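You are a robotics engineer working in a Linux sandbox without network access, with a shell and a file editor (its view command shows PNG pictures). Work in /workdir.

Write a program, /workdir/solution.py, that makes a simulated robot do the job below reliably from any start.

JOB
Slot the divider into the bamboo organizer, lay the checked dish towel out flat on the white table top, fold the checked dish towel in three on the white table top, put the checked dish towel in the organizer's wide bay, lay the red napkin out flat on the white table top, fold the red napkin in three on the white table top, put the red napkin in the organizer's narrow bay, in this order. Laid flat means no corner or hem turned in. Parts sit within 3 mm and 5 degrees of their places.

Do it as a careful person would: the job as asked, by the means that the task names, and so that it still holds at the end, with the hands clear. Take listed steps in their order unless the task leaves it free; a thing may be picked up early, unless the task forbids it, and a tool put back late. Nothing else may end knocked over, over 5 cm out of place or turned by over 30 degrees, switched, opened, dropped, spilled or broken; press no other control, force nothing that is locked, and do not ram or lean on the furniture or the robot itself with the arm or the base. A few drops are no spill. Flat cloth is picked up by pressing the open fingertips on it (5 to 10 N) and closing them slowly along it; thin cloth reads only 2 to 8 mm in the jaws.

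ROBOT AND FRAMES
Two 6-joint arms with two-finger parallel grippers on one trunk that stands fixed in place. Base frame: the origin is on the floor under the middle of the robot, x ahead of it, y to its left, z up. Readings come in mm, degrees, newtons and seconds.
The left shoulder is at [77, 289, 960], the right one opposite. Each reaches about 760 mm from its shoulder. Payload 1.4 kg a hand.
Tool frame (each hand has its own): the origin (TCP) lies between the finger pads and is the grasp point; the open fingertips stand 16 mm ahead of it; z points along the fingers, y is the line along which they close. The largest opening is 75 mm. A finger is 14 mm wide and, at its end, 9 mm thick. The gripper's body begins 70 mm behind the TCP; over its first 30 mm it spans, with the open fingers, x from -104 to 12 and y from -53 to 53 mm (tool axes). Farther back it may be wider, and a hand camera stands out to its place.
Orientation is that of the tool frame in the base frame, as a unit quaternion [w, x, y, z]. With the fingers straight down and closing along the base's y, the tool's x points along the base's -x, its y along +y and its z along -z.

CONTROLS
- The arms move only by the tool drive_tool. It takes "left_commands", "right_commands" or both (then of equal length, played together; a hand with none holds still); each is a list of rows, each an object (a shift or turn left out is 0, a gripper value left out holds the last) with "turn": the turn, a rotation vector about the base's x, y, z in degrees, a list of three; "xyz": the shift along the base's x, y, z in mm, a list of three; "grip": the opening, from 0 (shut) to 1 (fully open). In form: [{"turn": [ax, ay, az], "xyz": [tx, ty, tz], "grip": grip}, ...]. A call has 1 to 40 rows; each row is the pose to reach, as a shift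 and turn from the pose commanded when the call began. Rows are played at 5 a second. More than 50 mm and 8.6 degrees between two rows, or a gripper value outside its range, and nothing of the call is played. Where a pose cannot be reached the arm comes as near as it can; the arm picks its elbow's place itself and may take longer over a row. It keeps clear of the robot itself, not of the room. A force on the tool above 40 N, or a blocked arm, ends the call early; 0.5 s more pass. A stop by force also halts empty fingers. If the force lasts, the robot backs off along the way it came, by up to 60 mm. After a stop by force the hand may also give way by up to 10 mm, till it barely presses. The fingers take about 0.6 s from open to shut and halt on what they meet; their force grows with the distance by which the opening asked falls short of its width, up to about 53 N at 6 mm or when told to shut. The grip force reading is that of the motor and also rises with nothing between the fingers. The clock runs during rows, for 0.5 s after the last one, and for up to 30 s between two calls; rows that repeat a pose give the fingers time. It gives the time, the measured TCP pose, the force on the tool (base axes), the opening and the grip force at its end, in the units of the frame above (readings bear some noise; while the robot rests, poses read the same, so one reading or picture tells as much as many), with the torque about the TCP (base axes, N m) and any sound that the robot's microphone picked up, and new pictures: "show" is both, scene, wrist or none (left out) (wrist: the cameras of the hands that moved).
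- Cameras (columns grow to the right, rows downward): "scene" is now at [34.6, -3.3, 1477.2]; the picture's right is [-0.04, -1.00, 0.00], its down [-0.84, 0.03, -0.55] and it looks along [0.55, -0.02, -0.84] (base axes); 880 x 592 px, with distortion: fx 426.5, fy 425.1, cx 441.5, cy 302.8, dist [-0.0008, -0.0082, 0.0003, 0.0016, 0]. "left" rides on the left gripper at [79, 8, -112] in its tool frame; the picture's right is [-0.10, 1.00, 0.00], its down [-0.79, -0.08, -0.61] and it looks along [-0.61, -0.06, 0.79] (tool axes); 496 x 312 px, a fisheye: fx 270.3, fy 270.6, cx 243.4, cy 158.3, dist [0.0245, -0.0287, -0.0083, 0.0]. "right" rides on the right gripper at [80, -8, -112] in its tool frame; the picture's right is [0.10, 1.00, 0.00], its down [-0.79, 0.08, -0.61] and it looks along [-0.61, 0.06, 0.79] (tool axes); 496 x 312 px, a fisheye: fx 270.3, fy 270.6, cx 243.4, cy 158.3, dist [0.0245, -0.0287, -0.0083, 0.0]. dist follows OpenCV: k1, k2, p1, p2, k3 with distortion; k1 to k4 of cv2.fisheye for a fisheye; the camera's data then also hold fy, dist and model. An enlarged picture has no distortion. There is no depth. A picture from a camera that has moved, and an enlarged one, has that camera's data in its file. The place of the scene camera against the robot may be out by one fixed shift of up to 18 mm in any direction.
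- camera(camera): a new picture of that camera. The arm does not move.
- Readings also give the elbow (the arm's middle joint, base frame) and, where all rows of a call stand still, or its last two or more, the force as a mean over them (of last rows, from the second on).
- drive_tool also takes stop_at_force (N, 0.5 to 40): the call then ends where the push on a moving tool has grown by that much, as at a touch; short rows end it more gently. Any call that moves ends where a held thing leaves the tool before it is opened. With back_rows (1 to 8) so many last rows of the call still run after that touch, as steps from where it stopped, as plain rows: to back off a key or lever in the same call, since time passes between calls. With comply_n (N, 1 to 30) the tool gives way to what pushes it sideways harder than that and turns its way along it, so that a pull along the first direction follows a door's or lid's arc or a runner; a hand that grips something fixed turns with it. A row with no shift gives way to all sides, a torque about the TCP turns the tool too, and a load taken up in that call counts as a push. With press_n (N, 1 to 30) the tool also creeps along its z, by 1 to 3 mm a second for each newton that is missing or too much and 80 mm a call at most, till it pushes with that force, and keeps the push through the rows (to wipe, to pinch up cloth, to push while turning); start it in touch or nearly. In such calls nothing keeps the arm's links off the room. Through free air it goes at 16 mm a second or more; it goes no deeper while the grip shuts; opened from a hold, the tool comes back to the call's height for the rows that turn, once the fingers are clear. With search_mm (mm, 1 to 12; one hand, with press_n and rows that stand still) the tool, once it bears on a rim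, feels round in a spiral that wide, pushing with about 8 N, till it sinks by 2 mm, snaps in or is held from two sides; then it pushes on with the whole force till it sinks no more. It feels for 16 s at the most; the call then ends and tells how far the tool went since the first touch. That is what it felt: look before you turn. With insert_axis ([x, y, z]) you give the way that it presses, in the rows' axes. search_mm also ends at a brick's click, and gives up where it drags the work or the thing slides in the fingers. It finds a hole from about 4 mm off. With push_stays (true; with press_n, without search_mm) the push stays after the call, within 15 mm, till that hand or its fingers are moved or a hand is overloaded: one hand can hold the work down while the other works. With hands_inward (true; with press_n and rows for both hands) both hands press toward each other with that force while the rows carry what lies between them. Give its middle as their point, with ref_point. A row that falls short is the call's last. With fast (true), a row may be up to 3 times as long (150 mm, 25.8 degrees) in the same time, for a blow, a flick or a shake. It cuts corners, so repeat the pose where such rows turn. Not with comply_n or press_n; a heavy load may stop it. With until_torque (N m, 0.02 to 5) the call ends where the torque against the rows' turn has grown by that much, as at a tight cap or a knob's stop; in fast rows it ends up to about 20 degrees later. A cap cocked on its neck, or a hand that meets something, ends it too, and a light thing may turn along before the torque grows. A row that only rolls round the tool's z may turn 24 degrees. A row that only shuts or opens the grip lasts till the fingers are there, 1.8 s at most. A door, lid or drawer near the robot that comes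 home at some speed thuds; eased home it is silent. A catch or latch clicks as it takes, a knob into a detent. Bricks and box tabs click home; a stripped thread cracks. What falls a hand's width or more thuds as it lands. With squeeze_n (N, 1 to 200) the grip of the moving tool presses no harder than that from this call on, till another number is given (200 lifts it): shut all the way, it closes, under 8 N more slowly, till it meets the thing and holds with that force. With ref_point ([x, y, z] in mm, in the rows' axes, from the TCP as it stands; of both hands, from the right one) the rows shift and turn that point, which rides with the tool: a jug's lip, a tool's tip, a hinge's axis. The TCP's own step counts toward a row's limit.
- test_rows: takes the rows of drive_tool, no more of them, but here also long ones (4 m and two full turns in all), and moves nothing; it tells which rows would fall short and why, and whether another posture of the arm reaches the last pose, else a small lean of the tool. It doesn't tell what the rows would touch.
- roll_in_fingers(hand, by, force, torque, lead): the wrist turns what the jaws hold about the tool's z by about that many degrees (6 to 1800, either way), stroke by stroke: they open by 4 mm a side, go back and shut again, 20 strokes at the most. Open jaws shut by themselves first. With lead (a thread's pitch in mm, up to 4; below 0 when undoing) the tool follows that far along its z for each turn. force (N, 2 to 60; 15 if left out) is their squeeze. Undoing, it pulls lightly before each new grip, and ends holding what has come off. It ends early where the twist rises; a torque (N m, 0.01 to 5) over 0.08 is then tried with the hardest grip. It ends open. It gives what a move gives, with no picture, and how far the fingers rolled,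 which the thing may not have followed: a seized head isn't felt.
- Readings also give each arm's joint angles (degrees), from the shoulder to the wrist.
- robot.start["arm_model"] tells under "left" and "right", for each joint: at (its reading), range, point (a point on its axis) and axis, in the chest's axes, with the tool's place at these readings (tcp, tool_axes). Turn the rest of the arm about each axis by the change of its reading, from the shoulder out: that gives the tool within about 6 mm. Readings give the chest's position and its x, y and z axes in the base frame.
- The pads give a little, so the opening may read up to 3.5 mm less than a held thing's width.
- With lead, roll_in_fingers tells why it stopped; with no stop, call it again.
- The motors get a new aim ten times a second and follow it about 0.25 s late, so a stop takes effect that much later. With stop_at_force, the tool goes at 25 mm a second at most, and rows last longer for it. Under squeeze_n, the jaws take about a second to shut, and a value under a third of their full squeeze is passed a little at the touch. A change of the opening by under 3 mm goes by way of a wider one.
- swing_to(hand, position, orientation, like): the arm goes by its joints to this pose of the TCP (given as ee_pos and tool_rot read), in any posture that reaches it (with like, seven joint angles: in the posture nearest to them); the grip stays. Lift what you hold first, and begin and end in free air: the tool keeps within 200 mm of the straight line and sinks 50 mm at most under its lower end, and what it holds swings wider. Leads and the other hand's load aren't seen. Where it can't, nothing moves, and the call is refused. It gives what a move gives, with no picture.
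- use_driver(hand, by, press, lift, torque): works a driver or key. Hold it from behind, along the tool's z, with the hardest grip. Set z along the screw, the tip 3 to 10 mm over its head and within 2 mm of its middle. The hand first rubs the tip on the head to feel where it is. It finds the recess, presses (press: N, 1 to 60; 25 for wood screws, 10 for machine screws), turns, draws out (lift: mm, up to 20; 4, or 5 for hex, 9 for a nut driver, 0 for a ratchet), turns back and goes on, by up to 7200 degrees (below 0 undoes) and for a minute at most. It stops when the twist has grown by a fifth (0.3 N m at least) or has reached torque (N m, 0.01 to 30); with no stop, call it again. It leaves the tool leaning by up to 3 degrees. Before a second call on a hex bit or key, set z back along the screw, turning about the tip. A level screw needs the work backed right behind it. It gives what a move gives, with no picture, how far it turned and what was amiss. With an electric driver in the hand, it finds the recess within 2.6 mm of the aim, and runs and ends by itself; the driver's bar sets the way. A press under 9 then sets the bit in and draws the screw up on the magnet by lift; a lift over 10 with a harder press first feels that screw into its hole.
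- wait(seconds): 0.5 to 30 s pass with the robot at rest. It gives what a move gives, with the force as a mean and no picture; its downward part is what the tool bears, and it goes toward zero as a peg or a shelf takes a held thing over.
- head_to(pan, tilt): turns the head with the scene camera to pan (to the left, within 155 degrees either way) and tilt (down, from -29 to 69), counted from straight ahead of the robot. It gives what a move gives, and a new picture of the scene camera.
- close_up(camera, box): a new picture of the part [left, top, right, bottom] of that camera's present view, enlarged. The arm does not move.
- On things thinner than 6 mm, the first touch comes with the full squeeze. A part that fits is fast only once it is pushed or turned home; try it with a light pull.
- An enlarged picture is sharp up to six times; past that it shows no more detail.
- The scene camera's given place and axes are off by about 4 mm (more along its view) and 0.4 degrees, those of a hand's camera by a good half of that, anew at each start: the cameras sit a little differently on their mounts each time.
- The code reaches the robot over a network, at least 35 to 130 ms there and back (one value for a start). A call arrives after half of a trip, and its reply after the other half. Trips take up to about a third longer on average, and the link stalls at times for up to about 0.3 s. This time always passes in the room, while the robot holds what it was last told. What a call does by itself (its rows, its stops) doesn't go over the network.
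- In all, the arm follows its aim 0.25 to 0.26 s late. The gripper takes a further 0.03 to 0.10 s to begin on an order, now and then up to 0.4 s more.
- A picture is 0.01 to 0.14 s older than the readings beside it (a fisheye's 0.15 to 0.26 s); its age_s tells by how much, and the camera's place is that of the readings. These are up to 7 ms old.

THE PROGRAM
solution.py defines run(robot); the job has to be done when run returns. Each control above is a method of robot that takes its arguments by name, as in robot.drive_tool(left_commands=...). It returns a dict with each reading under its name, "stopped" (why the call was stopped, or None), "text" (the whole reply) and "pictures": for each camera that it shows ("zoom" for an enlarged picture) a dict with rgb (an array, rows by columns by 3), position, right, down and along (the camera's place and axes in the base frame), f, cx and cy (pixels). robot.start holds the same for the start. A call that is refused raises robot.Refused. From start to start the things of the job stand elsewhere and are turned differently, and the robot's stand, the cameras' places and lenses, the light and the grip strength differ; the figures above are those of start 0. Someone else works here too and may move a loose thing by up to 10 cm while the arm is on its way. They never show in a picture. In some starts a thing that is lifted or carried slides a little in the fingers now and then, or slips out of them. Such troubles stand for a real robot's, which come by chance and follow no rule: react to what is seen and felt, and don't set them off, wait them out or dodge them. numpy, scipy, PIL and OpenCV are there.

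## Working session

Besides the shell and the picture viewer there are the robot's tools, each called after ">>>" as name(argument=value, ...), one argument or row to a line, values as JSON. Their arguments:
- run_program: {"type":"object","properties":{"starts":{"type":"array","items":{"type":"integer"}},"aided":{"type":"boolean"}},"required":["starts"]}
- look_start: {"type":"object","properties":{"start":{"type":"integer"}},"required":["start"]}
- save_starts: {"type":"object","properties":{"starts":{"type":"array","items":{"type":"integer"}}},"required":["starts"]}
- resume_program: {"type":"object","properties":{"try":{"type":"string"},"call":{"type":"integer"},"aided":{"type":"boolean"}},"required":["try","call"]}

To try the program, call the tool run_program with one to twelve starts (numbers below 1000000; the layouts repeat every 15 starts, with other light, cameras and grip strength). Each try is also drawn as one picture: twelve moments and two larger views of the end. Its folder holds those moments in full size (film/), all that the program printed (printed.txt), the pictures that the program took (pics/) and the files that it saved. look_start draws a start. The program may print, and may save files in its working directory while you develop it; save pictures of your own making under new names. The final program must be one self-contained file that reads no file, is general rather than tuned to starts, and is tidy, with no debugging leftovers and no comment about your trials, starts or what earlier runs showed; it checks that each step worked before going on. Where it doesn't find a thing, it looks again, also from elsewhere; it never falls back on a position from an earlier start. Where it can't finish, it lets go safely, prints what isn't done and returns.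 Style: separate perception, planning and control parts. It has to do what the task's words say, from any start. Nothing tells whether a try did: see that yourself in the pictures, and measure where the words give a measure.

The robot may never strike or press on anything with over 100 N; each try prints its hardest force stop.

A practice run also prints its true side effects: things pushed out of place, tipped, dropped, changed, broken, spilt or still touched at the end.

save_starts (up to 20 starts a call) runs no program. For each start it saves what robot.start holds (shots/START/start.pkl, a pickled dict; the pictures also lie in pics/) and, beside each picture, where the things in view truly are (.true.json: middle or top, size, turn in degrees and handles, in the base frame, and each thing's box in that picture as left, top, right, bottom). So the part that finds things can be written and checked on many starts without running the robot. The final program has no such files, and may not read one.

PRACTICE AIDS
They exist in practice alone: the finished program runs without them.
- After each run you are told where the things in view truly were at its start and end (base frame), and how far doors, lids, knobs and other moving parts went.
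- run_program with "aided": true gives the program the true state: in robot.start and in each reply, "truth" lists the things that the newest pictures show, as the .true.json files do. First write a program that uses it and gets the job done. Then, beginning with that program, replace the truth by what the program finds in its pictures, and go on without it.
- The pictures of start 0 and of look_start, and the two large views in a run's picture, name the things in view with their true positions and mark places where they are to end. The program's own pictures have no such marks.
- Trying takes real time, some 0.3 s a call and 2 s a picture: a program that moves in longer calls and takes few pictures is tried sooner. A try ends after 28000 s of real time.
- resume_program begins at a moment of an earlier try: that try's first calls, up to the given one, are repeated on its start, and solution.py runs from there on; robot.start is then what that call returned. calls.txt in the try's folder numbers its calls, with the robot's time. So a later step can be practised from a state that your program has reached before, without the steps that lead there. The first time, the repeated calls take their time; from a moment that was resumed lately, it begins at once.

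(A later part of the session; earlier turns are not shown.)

```bash
cd /workdir; cat src/c_plan.py; cat src/d_ctl.py
```

```text
# ---------------------------------------------------------------------------------------------
# Planning
# ---------------------------------------------------------------------------------------------

JOINT_MARGIN = 10.0
SLIDE_INSET, STRETCH = 22.0, 3.0
PLEAT_WIDTH, PLEAT_INSET, PLEAT_FROM_CORNER = 56.0, 13.0, 45.0
SCOOP_WIDTH, SCOOP_INSET = 70.0, 25.0


def leant_apart(ways, gap=22.0):
    """The waypoints with each hand leant to its own side just as far as the arms need to pass each other."""
    def leant(poses, lean):
        return {hand: pose.turned([1, 0, 0], -SIDE[hand] * lean) for hand, pose in poses.items()}

    if len(ways) < 2:
        return ways
    steps = [dict(zip(ways, poses)) for poses in zip(*ways.values())]
    leans = [next((lean for lean in range(0, 24, 3) if arm_gap(
        {hand: within_reach(hand, pose) for hand, pose in leant(poses, lean).items()}) > gap), 24) for poses in steps]
    steps = [leant(poses, lean) for poses, lean in zip(steps, ndimage.maximum_filter1d(leans, 3))]
    return {hand: [poses[hand] for poses in steps] for hand in ways}


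def exits(poses):
    """Ways up from these poses and out to the hands' own sides, the plainest first."""
    for rise, aside in product((80.0, 35.0), (0.0, 90.0)):
        ways = {}
        for hand, pose in poses.items():
            top = pose.shifted(UP * rise)
            out = at_height(heading(azimuth(hand, pose.tip) + 90 * SIDE[hand]), 0.3) * aside
            ways[hand] = [top, top.shifted(out)]
        yield leant_apart(ways)


def clearance(pose, opening, obstacles):
    return min([box.distance(hand_points(pose, opening)).min() for box in obstacles], default=99.0)


@dataclass
class Slide:
    """A fingertip presses on the cloth at `start` and takes it along the table to `end`."""
    start: np.ndarray
    end: np.ndarray
    flaw: float = 0.0


def corner_slides(sighting, goal):
    """For each corner of the goal, the slide that takes the cloth's fitting corner there."""
    slides = []
    for (ahead, across), place in zip(Sheet.SIGNS, goal.corners()):
        way = unit(ahead * goal.ahead + across * goal.across)
        tip = sighting.line[np.argmax(sighting.line @ way)]
        choice = [corner for corner in sighting.corners if corner.outward @ way > 0.35] + [Corner(tip, way, (), 5.0, 0)]
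        corner = max(choice, key=lambda c: c.point @ way + 40 * c.outward @ way - 25 * c.flaw)
        slides.append(Slide(sighting.inset(corner.point, -corner.outward, SLIDE_INSET / np.sqrt(2)),
                            place + (STRETCH - SLIDE_INSET) * way, corner.flaw))
    return slides


def slide_way(hand, slide, level, obstacles):
    """The hand's poses along a slide, as far as it can follow it; None where it cannot begin."""
    def fits(pose):
        return (joint_room(hand, pose) >= JOINT_MARGIN and pose.rot[2, 2] < -np.cos(np.radians(37))
                and clearance(pose, 0, obstacles) > 5)

    def pose_at(share, twist):
        place = slide.start + share * (slide.end - slide.start)
        return within_reach(hand, Pose(at_height(place, level), pointing(azimuth(hand, place) + twist, 12)), JOINT_MARGIN)

    shares = np.linspace(0, 1, 11)
    reach, twist = max(((len(list(takewhile(lambda share: fits(pose_at(share, twist)), shares))), twist)
                        for twist in (0, 45, -45, 90, -90)), key=lambda option: option[0])
    return [pose_at(share, twist) for share in shares * shares[reach - 1]] if reach else None


def plan_slides(sighting, goal, level, obstacles):
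    """The ways of one or both hands that spread the cloth most toward the goal; None where none would help."""
    slides = corner_slides(sighting, goal)
    ways = {(hand, i): slide_way(hand, slide, level, obstacles) for hand in SIDE for i, slide in enumerate(slides)}
    ways = {key: way for key, way in ways.items() if way}

    def worth(keys):
        starts, ends = (np.array([ways[key][end].tip for key in keys]) for end in (0, -1))
        opened = norm(ends[0] - ends[-1]) - norm(starts[0] - starts[-1])
        strain = sum(norm(ways[key][0].tip - FOOT[key[0]]) for key in keys) / len(keys) / 50
        return (np.minimum(norm(ends - starts), 120).sum() + 2 * np.clip(opened, -20, 30) - strain
                - 25 * sum(max(slides[i].flaw - 1.5, 0) for _, i in keys))

    pairs = [(a, b) for a, b in combinations(ways, 2) if a[0] != b[0] and norm(slides[a[1]].start - slides[b[1]].start) > 80]
    for keys in sorted([(key,) for key in ways] + pairs, key=worth, reverse=True):
        chosen = leant_apart({key[0]: ways[key] for key in keys}, 30)
        if len(keys) == 1 or all(arm_gap(dict(zip(chosen, poses))) > 25 for poses in zip(*chosen.values())):
            if all(joint_room(hand, pose) > JOINT_MARGIN / 2 for hand in chosen for pose in chosen[hand]):
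                return chosen
    return None


@dataclass
class Pinch:
    """Open fingertips come down about `spot` and close along `inward`; with `scoop`, the inner one stands still."""
    hand: str
    spot: np.ndarray
    inward: np.ndarray
    yaw: float
    pitch: float
    width: float = PLEAT_WIDTH
    scoop: bool = False
    cost: float = 0.0

    def pose(self, height, roll=0.0):
        """The hand over the spot; a positive roll lowers the inner fingertip."""
        return Pose(at_height(self.spot, height), pointing(self.yaw, self.pitch, -roll * np.sign(
            heading(self.yaw + 90) @ self.inward)))


def pinch_options(hand, spot, facing, level, obstacles, slant=30.0, best_pitch=28.0, inward=None, **shape):
    """The ways in which a hand that faces about this bearing can pinch at a spot, the easiest first."""
    options = []
    for skew, pitch in product(np.arange(-slant, slant + 1, 15.0), np.arange(2.0, 38.5, 6.0)):
        closing = heading(facing + skew + 90)
        closing *= 1 if inward is None else np.sign(closing @ inward)
        pinch = Pinch(hand, np.asarray(spot, float), closing, facing + skew, pitch, **shape)
        pose = pinch.pose(level)
        if min(joint_room(hand, pose), joint_room(hand, pinch.pose(level + 25))) < JOINT_MARGIN or stand_room(pose) < 6:
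            continue
        room = clearance(pose, pinch.width, obstacles)
        if room > 3:
            pinch.cost = (skew / 25) ** 2 + ((pitch - best_pitch) / 25) ** 2 + max(12 - room, 0) / 12
            options.append(pinch)
    return sorted(options, key=lambda pinch: pinch.cost)


def best_pair(options, level):
    """One pinch for each hand, such that the arms keep well apart; gives the cost and the pinches."""
    balls = {hand: [arm_balls(hand, pinch.pose(level + 10)) for pinch in options[hand]] for hand in SIDE}
    best = np.inf, None
    for (left, left_balls), (right, right_balls) in product(*(zip(options[hand], balls[hand]) for hand in SIDE)):
        if left.cost + right.cost < best[0]:
            gap = gap_between(left_balls, right_balls)
            cost = left.cost + right.cost + (max(45 - gap, 0) / 18) ** 2
            if gap > 18 and cost < best[0]:
                best = cost, {"left": left, "right": right}
    return best


def plan_hem_hold(sighting, level, obstacles):
    """Two pinches on the soundest hem, beside its corners; None where the hands can take no hem."""
    best = np.inf, None
    corners = sorted(sighting.corners, key=lambda corner: corner.flaw)[:6]
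    for left, right in permutations(corners, 2):
        chord, cloth = left.point - right.point, sighting.cloth
        facing = wrap(bearing(chord) - 90)
        offsets = (sighting.line - right.point) @ heading(facing)
        bulge = min(offsets.max(), -offsets.min())
        cost = (left.flaw + right.flaw + bulge / 20 + abs(norm(chord) - cloth.length) / 40 + abs(facing) / 90
                + (offsets.mean() > 0))
        if cost > best[0] or norm(chord) < 190 or abs(facing) > 125:
            continue
        options = {}
        for hand, corner in (("left", left), ("right", right)):
            along, side = sorted(corner.edges, key=lambda edge: SIDE[hand] * edge @ chord)
            spot = sighting.inset(corner.point + PLEAT_FROM_CORNER * along, side, PLEAT_INSET)
            options[hand] = pinch_options(hand, spot, bearing(along) + 90 * SIDE[hand], level, obstacles, 15, inward=along)
        strain, pinches = best_pair(options, level)
        if cost + strain / 3 < best[0]:
            best = cost + strain / 3, pinches
    return best[1]


def plan_crease_hold(sighting, level, obstacles):
    """Pinches at both ends of the crease a third of the way in from the cloth's left hem."""
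    sheet, pairs = sighting.sheet, []
    for near in SIDE:
        options = {}
        for hand in SIDE:
            end = -1 if hand == near else 1
            spot = sighting.inset(sheet.point(end * sheet.depth / 2, sheet.span / 6), -end * sheet.ahead, PLEAT_INSET)
            options[hand] = pinch_options(hand, spot, sheet.yaw, level, obstacles)
        pairs.append(best_pair(options, level))
    return min(pairs, key=lambda pair: pair[0])[1]


def fold_arc(panel):
    """Places (to the left, up) through which the held crease goes over onto the right hem, laying three layers."""
    pivot, radius = 47.0 - panel, panel - 20.0
    arc = [(pivot + share * radius * np.cos(np.radians(angle)), share * radius * np.sin(np.radians(angle)))
           for angle, share in ((42, 1.05), (73, 0.97), (101, 0.9), (139, 0.86))]
    landing = 65.0 - 2 * panel
    return [(10.0, 15.0), (30.0, 25.0)] + arc + [(landing + 10, 24.0), (landing, 15.0)]


@dataclass
class DividerGrasp:
    """The open hand at the divider's top edge, the shut hand, and the divider as it then stands."""
    open_pose: Pose
    shut_pose: Pose
    divider: Box


def plan_divider_grasp(divider):
    """Grip the top edge near its middle; where the arm must lean across the divider, this tips toward the hand."""
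    along = divider.rot[:, 0] * np.sign(divider.rot[1, 0])
    away, yaw = np.cross(along, UP), bearing(along)
    leans = [turn(-along, lean) for lean in range(0, 58, 2)]
    best = np.inf, None
    for pitch, offset in product((28.0, 20.0), (0.0, 12.0, 24.0)):
        rot, top = pointing(yaw, pitch), divider.point([0, 0, DIVIDER_SIZE[2] / 2]) - along * offset
        hinge = top - away * REST_SIZE[1] / 2 - UP * (DIVIDER_SIZE[2] + REST_FLOOR)
        opened = [Pose(top - lean @ (13 * UP + 10 * (lean @ away)[2] * away), lean @ rot) for lean in leans]
        shut = [Pose(hinge + lean @ (top - 23 * UP - hinge), lean @ rot) for lean in leans]
        first, second = (next((i for i, pose in enumerate(poses) if joint_room("right", pose) > 5), np.inf)
                         for poses in (opened, shut))
        if first + second + offset / 10 < best[0]:
            tipped = Box(hinge + leans[second] @ (divider.centre - hinge), leans[second] @ turn(UP, yaw), DIVIDER_SIZE)
            best = first + second + offset / 10, DividerGrasp(opened[first], shut[second], tipped)
    return best[1]


class Carried:
    """A box in a hand."""

    def __init__(self, pose, box):
        self.offset, self.rot, self.size = (box.centre - pose.tip) @ pose.rot, pose.rot.T @ box.rot, box.size

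    def box(self, pose):
        return Box(pose.tip + pose.rot @ self.offset, pose.rot @ self.rot, self.size)

    def pose(self, box):
        rot = box.rot @ self.rot.T
        return Pose(box.centre - rot @ self.offset, rot)


# ---------------------------------------------------------------------------------------------
# Control
# ---------------------------------------------------------------------------------------------

FAST, CARRY, SLOW = 210.0, 120.0, 40.0
ROWS_PER_SECOND, ROWS_PER_CALL, ROW_TURN = 5.0, 40, 7.5
PARKED = {hand: Pose(np.array([250.0, 400.0 * side, 1005.0]), pointing(25 * side, 5)) for hand, side in SIDE.items()}


class Arms:
    """Both arms, moved in true poses and kept clear of each other."""

    def __init__(self, robot):
        self.robot = robot
        self.state = dict(robot.start)
        self.settled = True
        self.errors = {hand: ArmErrors(hand) for hand in SIDE}

    def call(self, control, **arguments):
        try:
            reply = getattr(self.robot, control)(**arguments)
        except self.robot.Refused as refusal:
            raise Setback(f"{control} was refused: {refusal}") from refusal
        self.state.update(reply)
        self.settled = control == "wait" or (self.settled and control != "drive_tool")
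        return reply

    def reading(self, hand):
        w, x, y, z = self.state[hand + "_tool_rot"]
        rot = Rotation.from_quat([x, y, z, w]).as_matrix()
        return Pose(np.array(self.state[hand + "_ee_pos"]) + FINGER_REACH * rot[:, 2], rot)

    def pose(self, hand):
        return self.errors[hand].correct(self.reading(hand))

    def force(self, hand):
        return np.array(self.state[hand + "_wrist_force"], float)

    def opening(self, hand):
        return self.state[hand + "_opening"]

    def hand_picture(self, hand):
        """A picture from the hand's camera, taken once the hand is at rest."""
        if not self.settled:
            self.call("wait", seconds=0.8)
        data = self.call("camera", camera=hand)["pictures"][hand]
        return Picture(data).remount(self.reading(hand), self.pose(hand))

    def aim(self, hand, pose):
        """The reading at which the hand truly stands at the pose, leant if reaching needs it."""
        return within_reach(hand, self.errors[hand].correct(pose, -1), 4.0)

    def play(self, rows, grips=None, **options):
        """Drive through read poses, one a row; gives why it stopped early, or None.

        `grips` gives a hand one opening (mm), or one for each row.
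        """
        count, first, origins = len(next(iter(rows.values()))), 0, None
        while first < count:
            origins, last, commands = origins or {hand: self.reading(hand) for hand in rows}, first + ROWS_PER_CALL, {}
            for hand, poses in rows.items():
                lines = [{"xyz": (pose.tcp - origins[hand].tcp).tolist(),
                          "turn": turn_between(origins[hand].rot, pose.rot).tolist()} for pose in poses[first:last]]
                if grips and hand in grips:
                    for line, width in zip(lines, np.broadcast_to(grips[hand], count)[first:]):
                        line["grip"] = float(width / FULL_OPENING)
                commands[hand + "_commands"] = lines
            reply = self.call("drive_tool", **commands, **options)
            if reply["stopped"]:
                return reply["stopped"]
            short = re.search(r"as far as the arm can: row (\d+)", reply["text"])
            first = first + int(short.group(1)) if short else min(last, count)
            origins = None if short else {hand: poses[first - 1] for hand, poses in rows.items()}
        return None

    def route(self, ways, speed):
        """Rows through the waypoints, at these speeds (mm/s) for the legs, eased in and out."""
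        here = {hand: self.pose(hand) for hand in ways}
        track, clock = [{hand: self.reading(hand) for hand in ways}], [0.0]
        legs = len(next(iter(ways.values())))
        for leg, leg_speed in enumerate(np.broadcast_to(speed, legs)):
            goal = {hand: ways[hand][leg] for hand in ways}
            parts = 1 + int(max(max(norm(goal[h].tip - here[h].tip) / 25, norm(turn_between(here[h].rot, goal[h].rot)) / 8)
                                for h in ways))
            for part in range(1, parts + 1):
                last, step = track[-1], {h: self.aim(h, here[h].toward(goal[h], part / parts)) for h in ways}
                clock.append(clock[-1] + 1e-3 + max(
                    max(norm(step[h].tcp - last[h].tcp) * ROWS_PER_SECOND / leg_speed,
                        norm(turn_between(last[h].rot, step[h].rot)) / ROW_TURN) for h in ways))
                track.append(step)
            here = goal
        count, paces = 0, np.zeros(0)
        while paces.sum() < clock[-1]:
            count += 1
            paces = np.minimum(1.0, 0.45 * np.minimum(np.arange(count) + 1, count - np.arange(count)))
        marks = np.interp(np.cumsum(paces) * clock[-1] / paces.sum(), clock, np.arange(len(clock)))
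        firsts = np.minimum(marks.astype(int), len(track) - 2)
        return {h: [track[i][h].toward(track[i + 1][h], mark - i) for i, mark in zip(firsts, marks)] for h in ways}

    def keeps_apart(self, rows):
        standing = {hand: self.pose(hand) for hand in SIDE}
        least = min(3.0, arm_gap(standing) - 5)
        return all(arm_gap({**standing, **{h: self.errors[h].correct(pose) for h, pose in zip(rows, poses)}}) > least
                   for poses in zip(*rows.values()))

    def move(self, ways, speed=FAST, grips=None, hold=0, **options):
        """Move hands through lists of true poses; a Setback if they would meet or do not arrive."""
        rows = {hand: poses + poses[-1:] * hold for hand, poses in self.route(ways, speed).items()}
        if not self.keeps_apart(rows):
            raise Setback("the arms would come too near each other")
        stopped = self.play(rows, grips, **options)
        if stopped and "left the tool" in stopped:
            raise Setback("the held thing slipped out")
        if stopped:
            raise Setback(stopped)
        if max(norm(self.reading(hand).tip - rows[hand][-1].tip) for hand in rows) > 50:
            raise Setback("a hand did not arrive")

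    def shift(self, shifts, speed=SLOW, **options):
        self.move({hand: [self.pose(hand).shifted(shift)] for hand, shift in shifts.items()}, speed, **options)

    def stand(self, hands, rows, grips=None, **options):
        return self.play({hand: [self.reading(hand)] * rows for hand in hands}, grips, **options)

    def first_clear(self, choice, speed, **options):
        """Move along the first of these sets of ways on which the arms keep apart."""
        for ways in choice:
            if self.keeps_apart(self.route(ways, speed)):
                return self.move(ways, speed, **options)
        raise Setback("the arms find no way past each other")

    def approach(self, goals, grips):
        """Come down on these poses from above."""
        choice = ({hand: ways[hand][::-1] + [goals[hand]] for hand in goals} for ways in exits(goals))
        self.first_clear(choice, [FAST, CARRY, CARRY], grips=grips, hold=1)

    def park(self):
        """Rise and draw back out of the scene camera's view."""
        poses = {hand: self.pose(hand) for hand in SIDE if norm(self.pose(hand).tip - PARKED[hand].tip) > 30}
        if not poses:
            return
        direct = [{hand: [pose, pose] for hand, pose in poses.items()}] * all(
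            pose.tip[2] > PARKED[hand].tip[2] - 100 for hand, pose in poses.items())
        choice = ({hand: ways[hand] + [PARKED[hand]] for hand in poses} for ways in direct + list(exits(poses)))
        self.first_clear(choice, [CARRY, FAST, FAST])

    def touch_down(self, hands, press):
        """Let the fingertips sink till they bear on what is below them with about `press` newtons."""
        for _ in range(5):
            before = {hand: self.reading(hand).tip[2] for hand in hands}
            self.press({hand: [self.reading(hand)] * 4 for hand in hands}, press)
            if all(before[h] - self.reading(h).tip[2] < 2 or self.force(h)[2] > max(0.8 * press, 5) for h in hands):
                return
        raise Setback("the fingers meet nothing below them")

    def press(self, rows, press, grips=None):
        """Play rows while the fingertips keep pressing down."""
        stopped = self.play(rows, grips, press_n=press, insert_axis=[0, 0, -1])
        if stopped and "left the tool" not in stopped:
            raise Setback(stopped)

    def slide(self, ways, press=3.5, speed=80.0):
        """Set the shut fingertips down at the ways' beginnings and draw them along, pressing lightly."""
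        self.approach({hand: way[0].shifted(UP * 20) for hand, way in ways.items()}, {hand: 0 for hand in ways})
        self.move({hand: [way[0].shifted(UP * 6)] for hand, way in ways.items()}, SLOW)
        self.touch_down(ways, press)
        offsets = {hand: self.pose(hand).tip - way[0].tip for hand, way in ways.items()}
        rows = self.route({hand: [pose.shifted(offsets[hand]) for pose in way[1:]] for hand, way in ways.items()}, speed)
        self.press({hand: poses + poses[-1:] for hand, poses in rows.items()}, press)
        self.shift({hand: UP * 18 for hand in ways}, 60)

    def work_fingers(self, pinches, shares, press):
        """Open or shut the pressing fingers through these shares of their pinch's width."""
        rows = {}
        for hand, pinch in pinches.items():
            widths = pinch.width * np.asarray(shares)
            travel = pinch.scoop * (self.opening(hand) - widths) / 2 + 0.3 * np.arange(len(widths))
            rows[hand] = [self.reading(hand).shifted(at_height(pinch.inward * step, 0)) for step in travel]
        self.press(rows, press, {hand: pinch.width * np.asarray(shares) for hand, pinch in pinches.items()})

    def gather(self, pinches, press):
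        """Press the open fingertips on the cloth, shut them slowly along it and lift a little."""
        self.touch_down(pinches, press)
        self.work_fingers(pinches, (0.8, 0.6, 0.4, 0.2, 0, 0), press)
        self.play(self.route({hand: [self.pose(hand).shifted(UP * 12)] for hand in pinches}, 30))

    def smooth_out(self, pinches, press=6.0):
        """Let go by undoing the pinch, which presses the gathered cloth flat again."""
        self.touch_down(pinches, press)
        self.work_fingers(pinches, (0.2, 0.4, 0.6, 0.8, 1, 1, 1), press)
        self.shift({hand: UP * 25 for hand in pinches}, 60)
```

```bash
cd /workdir; cat src/e_look.py src/f_div.py dev/dbg.py dev/y1.py dev/mk.sh dev/lg.sh dev/sh.py
```

```text
# ---------------------------------------------------------------------------------------------
# Looking about
# ---------------------------------------------------------------------------------------------

class Station:
    """The robot at its table: it looks, and keeps what it has found."""
    GAZES = ((0.0, 56.0), (-25.0, 54.0), (25.0, 54.0), (0.0, 44.0))

    def __init__(self, robot):
        self.arms = Arms(robot)
        self.gaze = self.scene = self.organizer = self.rest = self.front = self.slot = None
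        self.level = TABLE_HEIGHT

    @property
    def obstacles(self):
        return [box for box in (self.organizer, self.rest) if box]

    def overview(self):
        self.scene = Picture(self.arms.call("camera", camera="scene")["pictures"]["scene"])
        return self.scene

    def close_up(self, points, margin=10):
        pixels, size = self.scene.project(np.array(points, float)), np.array(self.scene.rgb.shape[1::-1])
        box = np.r_[np.clip(pixels.min(0) - margin, 0, size - 20), np.clip(pixels.max(0) + margin, 20, size)]
        return Picture(self.arms.call("close_up", camera="scene", box=[int(v) for v in box])["pictures"]["zoom"])

    def whole_view(self):
        return TopView(self.scene, (200, -650), (950, 600), self.level, 3.0)

    def search(self, find, *what):
        """Take the hands out of the view and find a thing; where it is not found, look again with the head turned."""
        self.arms.park()
        for gaze in self.GAZES:
            if gaze != self.gaze:
                self.arms.call("head_to", pan=gaze[0], tilt=gaze[1])
                self.gaze = gaze
            self.overview()
            try:
                return find(*what)
            except Setback:
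                if gaze == self.GAZES[-1]:
                    raise

    def find_organizer(self):
        """Fit the organizer where it last stood, else wherever a wooden patch of its size shows."""
        guesses = [[*box.centre[:2], box.yaw] for box in [self.organizer] if box]
        for centre, sides, yaw in wood_patches(self.whole_view(), self.scene.origin, 45):
            if norm(sides - ORGANIZER_SIZE[:2] - 20) < 70:
                guesses.append([*centre, wrap(yaw, 90)])
        for x, y, yaw in guesses:
            picture = self.close_up(Box.standing([x, y], self.level, yaw, ORGANIZER_SIZE + 20).corners())
            values, agreeing = fit_boxes(picture, lambda v: [Box.standing(v[:2], v[3], v[2], ORGANIZER_SIZE)],
                                         [x, y, yaw, self.level], [20, 20, 5, 0.01 if self.organizer else 15], 30)
            if agreeing > 600:
                self.organizer, self.level = Box.standing(values[:2], values[3], values[2], ORGANIZER_SIZE), values[3]
                return picture
        raise Setback("the organizer is not in view")

    def survey(self):
        """Find the organizer, the side of its slot and the table's front edge."""
        picture = self.find_organizer()
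        self.slot = slot_side(picture, self.organizer)
        self.front = front_edge(self.whole_view())

    def loose_wood(self):
        return wood_patches(self.whole_view(), self.scene.origin, 6, self.organizer)

    def find_divider(self):
        """The divider and the rest in which it stands."""
        for centre, sides, yaw in self.loose_wood():
            if 200 < sides[0] < 360 and 25 < sides[1] < 110:
                guess = [*centre, yaw, 0]
                picture = self.close_up(divider_in_rest(guess, self.level)[0].corners(), 20)
                values, agreeing = fit_boxes(picture, lambda v: divider_in_rest(v, self.level), guess, [20, 20, 5, 20], 25)
                if agreeing > 380:
                    return divider_in_rest(values, self.level)
        raise Setback("the divider is not in view")

    def find_rest(self):
        """Note where the empty rest stands, if it shows."""
        for centre, sides, yaw in self.loose_wood():
            if norm(sides - REST_SIZE[:2] - 12) < 30:
                picture = self.close_up(Box.standing(centre, self.level, yaw, REST_SIZE + 30).corners())
                values, agreeing = fit_boxes(picture, lambda v: [Box.standing(v[:2], self.level, v[2], REST_SIZE)],
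                                             [*centre, yaw], [10, 10, 5], 15)
                if agreeing > 150:
                    self.rest = Box.standing(values[:2], self.level, values[2], REST_SIZE)

    def measure_divider(self, guess, gate):
        self.overview()
        return fit_divider(self.close_up(guess.corners(), 15 + gate // 2), guess, gate)

    def seat(self):
        """The divider as it stands in the slot."""
        height = ORGANIZER_FLOOR + (DIVIDER_SIZE[2] - ORGANIZER_SIZE[2]) / 2
        return Box(self.organizer.point([0, self.slot * SLOT_OFFSET, height]), self.organizer.rot, DIVIDER_SIZE)

    def bay(self, cloth):
        """The floor of the bay that the cloth belongs in."""
        side = -self.slot if cloth.wide_bay else self.slot
        wall = side * (ORGANIZER_SIZE[1] / 2 - ORGANIZER_WALL)
        divider = self.slot * SLOT_OFFSET + side * DIVIDER_SIZE[1] / 2
        return Sheet(self.organizer.point([0, (wall + divider) / 2, 0])[:2], self.organizer.yaw,
                     ORGANIZER_SIZE[0] - 2 * ORGANIZER_WALL, abs(wall - divider))

    def find_cloth(self, cloth, height=1.0):
        """The cloth's outline, taken to lie this high over the table."""
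        view = TopView(self.scene, (200, -650), (950, 600), self.level + height, 3.0)
        lines = view.outlines(view.cloth_mask(cloth), 1500)
        if not lines:
            raise Setback(f"the {cloth.name} is not in view")
        points = np.vstack([line for line in lines if norm(line.mean(0) - lines[0].mean(0)) < cloth.length])
        low, high = points.min(0) - 35, points.max(0) + 35
        self.picture = self.close_up([[x, y, self.level + height] for x in (low[0], high[0]) for y in (low[1], high[1])], 0)
        view = TopView(self.picture, low, high, self.level + height)
        lines = view.outlines(view.cloth_mask(cloth), 1500)
        if not lines:
            raise Setback(f"the {cloth.name} is not clear in the picture")
        return Sighting(cloth, view, lines[0])

    def free_spot(self, wish):
        """The bare place on the table nearest to `wish`."""
        view = self.whole_view()
        bare = view.seen & (np.abs(view.warm) < 0.2) & (view.light > -0.7)
        places = view.points[view.morph(view.morph(bare, cv2.MORPH_CLOSE, 3), cv2.MORPH_ERODE, 36)][:, :2]
        if not len(places):
            raise Setback("there is no bare place on the table")
        return places[np.argmin(norm(places - wish))]


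# ---------------------------------------------------------------------------------------------
# The job: getting ready and slotting the divider
# ---------------------------------------------------------------------------------------------

def calibrate(station, hand):
    """Learn an arm's errors from its camera's views of the organizer and a touch on the table."""
    arms, views = station.arms, []
    station.search(station.find_organizer)
    centre, spot = station.organizer.centre, station.free_spot([360, 130 * SIDE[hand] + 50])
    if norm(centre - FOOT[hand]) < 600:
        stands = [(-155, 0, 250, 0, 8), (-35, 0, 160, 0, 0), (-90, 110, 170, -25, 0), (-10, 220, 130, -75, 0)]
    else:
        stands = [(-130, 340, 170, -60, 20), (0, 320, 130, -85, 20), (-5, 220, 130, -70, 30), (-90, 200, 190, -55, 35)]
    for x, y, height, yaw, pitch in stands:
        tip = at_height(centre[:2] + [x, y], station.level + height)
        arms.move({hand: [Pose(tip, pointing(yaw, pitch))]}, grips={hand: 0}, hold=1)
        views.append((arms.reading(hand), arms.hand_picture(hand)))
    fit_arm_errors(arms.errors[hand], views, [], station.organizer)
    down = Pose(at_height(spot, station.level), pointing(azimuth(hand, spot)))
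    arms.move({hand: [down.shifted(UP * 130), down.shifted(UP * 22)]}, [FAST, CARRY])
    arms.touch_down([hand], 7)
    fit_arm_errors(arms.errors[hand], views, [arms.reading(hand)], station.organizer)
    arms.shift({hand: UP * 15})


def take_divider(station):
    """Grip the divider's top edge and lift it out of its rest; gives it as carried."""
    arms, boxes = station.arms, station.search(station.find_divider)
    grasp = plan_divider_grasp(boxes[0])
    if grasp is None:
        raise Setback("the divider is out of reach")
    back = -grasp.open_pose.rot[:, 2]
    hover = grasp.open_pose.shifted(25 * (back + UP))
    arms.move({"right": [hover.shifted(70 * UP + 40 * back), hover]}, [FAST, CARRY], {"right": 46}, hold=2)
    log('lean', np.degrees(np.arccos(grasp.divider.rot[2, 2])))
    for _ in range(2):
        arms.move({"right": [grasp.open_pose]}, SLOW, hold=1)
    tlog(station, 'open')
    closing = [arms.aim("right", grasp.open_pose.toward(grasp.shut_pose, share)) for share in np.minimum(np.arange(1, 13) / 6, 1)]
    arms.play({"right": closing}, {"right": [42, 38, 34, 30, 26, 22, 22, 17, 12, 6, 0, 0]})
    tlog(station, 'closed')
    arms.move({"right": [grasp.shut_pose.shifted(UP * 30), grasp.shut_pose.shifted(UP * 100)]}, [25, CARRY])
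    tlog(station, 'lifted')
    if not 4 < arms.opening("right") < 11:
        raise Setback("the divider is not in the hand")
    return Carried(grasp.shut_pose, grasp.divider)


def insert_divider(station, carried):
    """Level the divider on the organizer's floor, line it up over the slot and ease it down to the floor."""
    arms, seat = station.arms, station.seat()
    rim = ORGANIZER_SIZE[2] - ORGANIZER_FLOOR

    def bring(place, offsets, speed, **options):
        arms.move({"right": [carried.pose(place.moved(offset)) for offset in offsets]}, speed, **options)

    def offset_from(place):
        return (carried.box(arms.pose("right")).centre - place.centre) @ place.rot

    slantwise = seat.moved([0, -station.slot * SLOT_OFFSET, 0], yaw=40)
    bring(slantwise, [(0, 0, 110), (0, 0, 12)], CARRY, hold=1)
    arms.touch_down(["right"], 6)
    tlog(station, f'floor {offset_from(slantwise)}')
    carried = Carried(arms.pose("right"), slantwise.moved(offset_from(slantwise) * [1, 1, 0]))
    bring(slantwise, [(0, 0, rim + 25)], CARRY)
    bring(seat, [(0, 0, rim + 20), (0, 0, rim + 10)], [CARRY, SLOW], hold=2)
    arms.call("wait", seconds=0.5)
    divider, agreeing = station.measure_divider(carried.box(arms.pose("right")), 20)
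    if agreeing < 100:
        raise Setback("the divider is not seen in the hand")
    carried = Carried(arms.pose("right"), divider)
    for height in (7, 3):
        bring(seat, [(0, 0, rim + height)], SLOW, hold=1)
    tlog(station, f'over {offset_from(seat)}')
    bring(seat, [(0, 0, rim - 4)] + [(3.5 * (-1) ** i, 0, rim - 4 - 2 * i) for i in range(7)] + [(0, 0, rim - 20)], 15, hold=1)
    tlog(station, f'wiggled {offset_from(seat)}')
    bring(seat, [(0, 0, 12)], 20)
    arms.touch_down(["right"], 6)
    tlog(station, f'pressed {offset_from(seat)}')
    arms.stand(["right"], 2, {"right": 30})
    arms.shift({"right": UP * 50}, 80)
    tlog(station, 'released')


# ---- dev hooks
import os,time,pickle,traceback
from PIL import Image
np.set_printoptions(precision=1,suppress=True,linewidth=220)
START=int(re.search(r'start(\d+)',os.getcwd()).group(1)) if re.search(r'start(\d+)',os.getcwd()) else 0
D=dict(n=0,t=0,t0=time.time(),k=0,truth={},off=np.zeros(3))
def log(*a):
    with open('log.txt','a') as f: print(f"[{D['n']} t={D['t']:.0f}]",*[round(float(x),2) if isinstance(x,(float,np.floating)) else str(x).replace("array","").replace("np.float64","") for x in a],file=f)
_call=Arms.call
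def call(self,control,**a):
    r=_call(self,control,**a); D['n']+=1; D['t']=self.state['time']; D['arms']=self
    for t in r.get('truth',[]) or []: D['truth'][t['name']]=t
    if control=='drive_tool':
        for l in r['text'].split('\n'):
            if not any(k in l for k in ('time:','_ee_pos','_tool_rot','wrist_force','ft_torque','_opening','finger_force','joint angles','_elbow','chest','head pan','mean force','joints allow','stops so far','truth','picture','as was asked')): log('   !',l[:170])
    return r
Arms.call=call
_si=Setback.__init__
def _init(self,*a): Exception.__init__(self,*a); log('SETBACK',*a)
Setback.__init__=_init
def truth(name):
    for k,t in D['truth'].items():
        if name in k: return t
def save(tag,im):
    D['k']+=1; Image.fromarray(np.ascontiguousarray(im)).save(f"d{D['k']:03d}_{D['n']}_{tag}.jpg",quality=88)
def top_rgb(pic,v):
    px=pic.project(v.points).astype(np.float32); return cv2.remap(pic.rgb,px[...,0],px[...,1],cv2.INTER_LINEAR).astype(np.uint8)[::-1,::-1].copy()
def draw(pic,s,marks=()):
    v=s.view; im=top_rgb(pic,v); H,W=im.shape[:2]; P=lambda p:(int(round(W-1-(p[1]-v.low[1]))),int(round(H-1-(p[0]-v.low[0]))))
    for p in s.line[::4]: cv2.circle(im,P(p),0,(0,255,0),-1)
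    for c in s.corners:
        cv2.circle(im,P(c.point),3,(255,0,255),1); cv2.putText(im,f'{c.flaw:.1f}',P(c.point+c.outward*14+[0,10]),0,0.4,(255,0,0),1)
    return im
def over(pic,boxes,tag):
    im=pic.rgb.astype(np.uint8).copy()
    for b in boxes:
        c=b.corners()
        for i,j in Box.EDGES:
            for p in pic.project(np.linspace(c[i],c[j],2+int(norm(c[i]-c[j])/6))): cv2.circle(im,(int(round(p[0])),int(round(p[1]))),0,(0,255,0),-1)
    save(tag,im)
_find=Station.find_cloth
def find_cloth(self,cloth,*a):
    s=_find(self,cloth,*a); save('look'+cloth.name[0],draw(self.picture,s)); t=truth(cloth.name); h=s.sheet; o=D['off'][:2]
    log('look',cloth.name[:3],'cover',s.cover,'c',h.centre-o,np.array([h.depth,h.span]),'yaw',h.yaw,'slack',s.slack(),'fold',s.fold_error(),'| true',*([np.array(t['corners']).astype(int).tolist(),t['top_z']] if t else [])); return s
Station.find_cloth=find_cloth
_survey=Station.survey
def survey(self):
    _survey(self); t=truth('bamboo org'); D['off']=self.organizer.centre-(t['centre'] if t else [485,-322,762])-[0,0,0.5]; log('survey',D['off'],self.slot,self.front-D['off'][0])
Station.survey=survey
_fd=fit_divider
def fit_divider(picture,guess,gate):
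    b,ag=_fd(picture,guess,gate); over(picture,[b],'div'); t=truth('divider') or {}
    log('divider fit',(b.centre-guess.centre),ag,'meas',b.centre-D['off'],b.yaw,np.degrees(b.rot[2,0]),'true',t.get('centre'),t.get('yaw'),t.get('foot_top_z')); return b,ag
_fa=fit_arm_errors
def fit_arm_errors(e,v,t,o):
    _fa(e,v,t,o)
    if t: log('cal',e.hand,e.values)
def tlog(S,tag):
    S.overview(); log(tag,*[(np.array(t['centre'],int),int(t['yaw']),t['tilt'],np.array(t['foot_top_z'],int)) for t in (truth('divider'),truth('slotted') if tag[:4] in 'open clos lift' else truth('bamboo org')) if t],S.arms.force('right'),S.arms.opening('right'))
def snap(arms,hand,tag):
    save(tag+hand[0],arms.call('camera',camera=hand)['pictures'][hand]['rgb'][20:230,90:400])
def zoom(S,tag,lo=(300,-150),hi=(620,280)):
    S.overview(); save(tag,S.close_up([[x+D['off'][0],y+D['off'][1],S.level] for x in (lo[0],hi[0]) for y in (lo[1],hi[1])]).rgb.astype(np.uint8)[::2,::2])
def guarded(f):
    def run(robot):
        try: f(robot)
        except Exception: log(traceback.format_exc()[-900:]); print('EXC')
        log('end real',time.time()-D['t0'])
    return run
def keep(S,name='state'):
    pickle.dump(dict(n=D['n'],off=D['off'],plain={k:getattr(S,k) for k in('gaze','level','front','slot')},boxes={k:vars(getattr(S,k)) for k in('organizer','rest') if getattr(S,k)},err={h:vars(e) for h,e in S.arms.errors.items()}),open(name+'.pkl','wb')); log('keep',name)
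def restore(robot,f):
    S=Station(robot); d=pickle.load(open(f,'rb')); vars(S).update(d['plain']); vars(S).update({k:Box(**v) for k,v in d['boxes'].items()}); D['off']=d['off']
    for h,e in d['err'].items(): vars(S.arms.errors[h]).update(e)
    return S
def variant():
    import fcntl
    with open('/workdir/dev/queue.txt','r+') as f:
        fcntl.flock(f,fcntl.LOCK_EX); L=f.read().strip().split('\n'); f.seek(0); f.truncate(); f.write('\n'.join(L[1:]))
    log(L[0]); return eval('dict('+L[0]+')')
@guarded
def run(robot):
    S=Station(robot); A=S.arms; S.search(S.survey); calibrate(S,'right'); insert_divider(S,take_divider(S))
    S.search(S.find_organizer); S.find_rest(); t=truth('slotted'); log('rest',S.rest and (S.rest.centre-D['off'],S.rest.yaw),t and (t['centre'],t['yaw'])); keep(S)
#!/bin/bash
# solution.py = src parts + the given dev files
cd /workdir; cat src/[a-z]_*.py > solution.py; for f in "$@"; do cat dev/$f >> solution.py; done; python3 -m py_compile solution.py && date
#!/bin/bash
# lg.sh run regex [starts]
r=$1; x=$2; shift 2; cd /workdir/runs
for d in ${@:-$(ls -d ${r}_start* | sed 's/.*start//' | sort -n)}; do echo "== $d"; grep -v '^\s' ${r}_start$d/log.txt | grep -E "$x" | sed 's/(\[ *485 -322 *762\]), 0, 0, (\[740 785\])/O/; s/(\[/[/g; s/\])/]/g; s/  */ /g' | cut -c1-${W:-175}; done
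import sys,glob,os,re
from PIL import Image, ImageDraw
# sh.py run regex cols cellw cellh [starts]  -> one row group per start
run,rx,cols,w,h=sys.argv[1],sys.argv[2],*map(int,sys.argv[3:6]); starts=sys.argv[6:]
dirs=[f'/workdir/runs/{run}_start{s}' for s in starts] or sorted(glob.glob(f'/workdir/runs/{run}_start*'),key=lambda d:int(d.split('start')[1]))
cells=[]
for d in dirs:
    fs=[f for f in sorted(glob.glob(d+'/d*.jpg')) if re.search(rx,os.path.basename(f))]
    a,b=(os.environ.get('R','0:999').split(':')); fs=fs[int(a):int(b) if b else None]
    cells+=fs+([None]*(-len(fs)%cols) if not os.environ.get('PACK') else [])
S=Image.new('RGB',(cols*w,h*((len(cells)+cols-1)//cols))); D=ImageDraw.Draw(S)
for k,f in enumerate(cells):
    if not f: continue
    im=Image.open(f); s=min(w/im.width,h/im.height); S.paste(im.resize((int(im.width*s),int(im.height*s)),Image.LANCZOS),(k%cols*w,k//cols*h))
    t=f.split('start')[1].split('/')[0]+' '+os.path.basename(f)[5:-4]; D.rectangle([k%cols*w,k//cols*h,k%cols*w+6*len(t),k//cols*h+11],fill=0); D.text((k%cols*w+1,k//cols*h),t,fill=(0,255,0))
S.save('/workdir/dev/s.png'); print(S.size)
```

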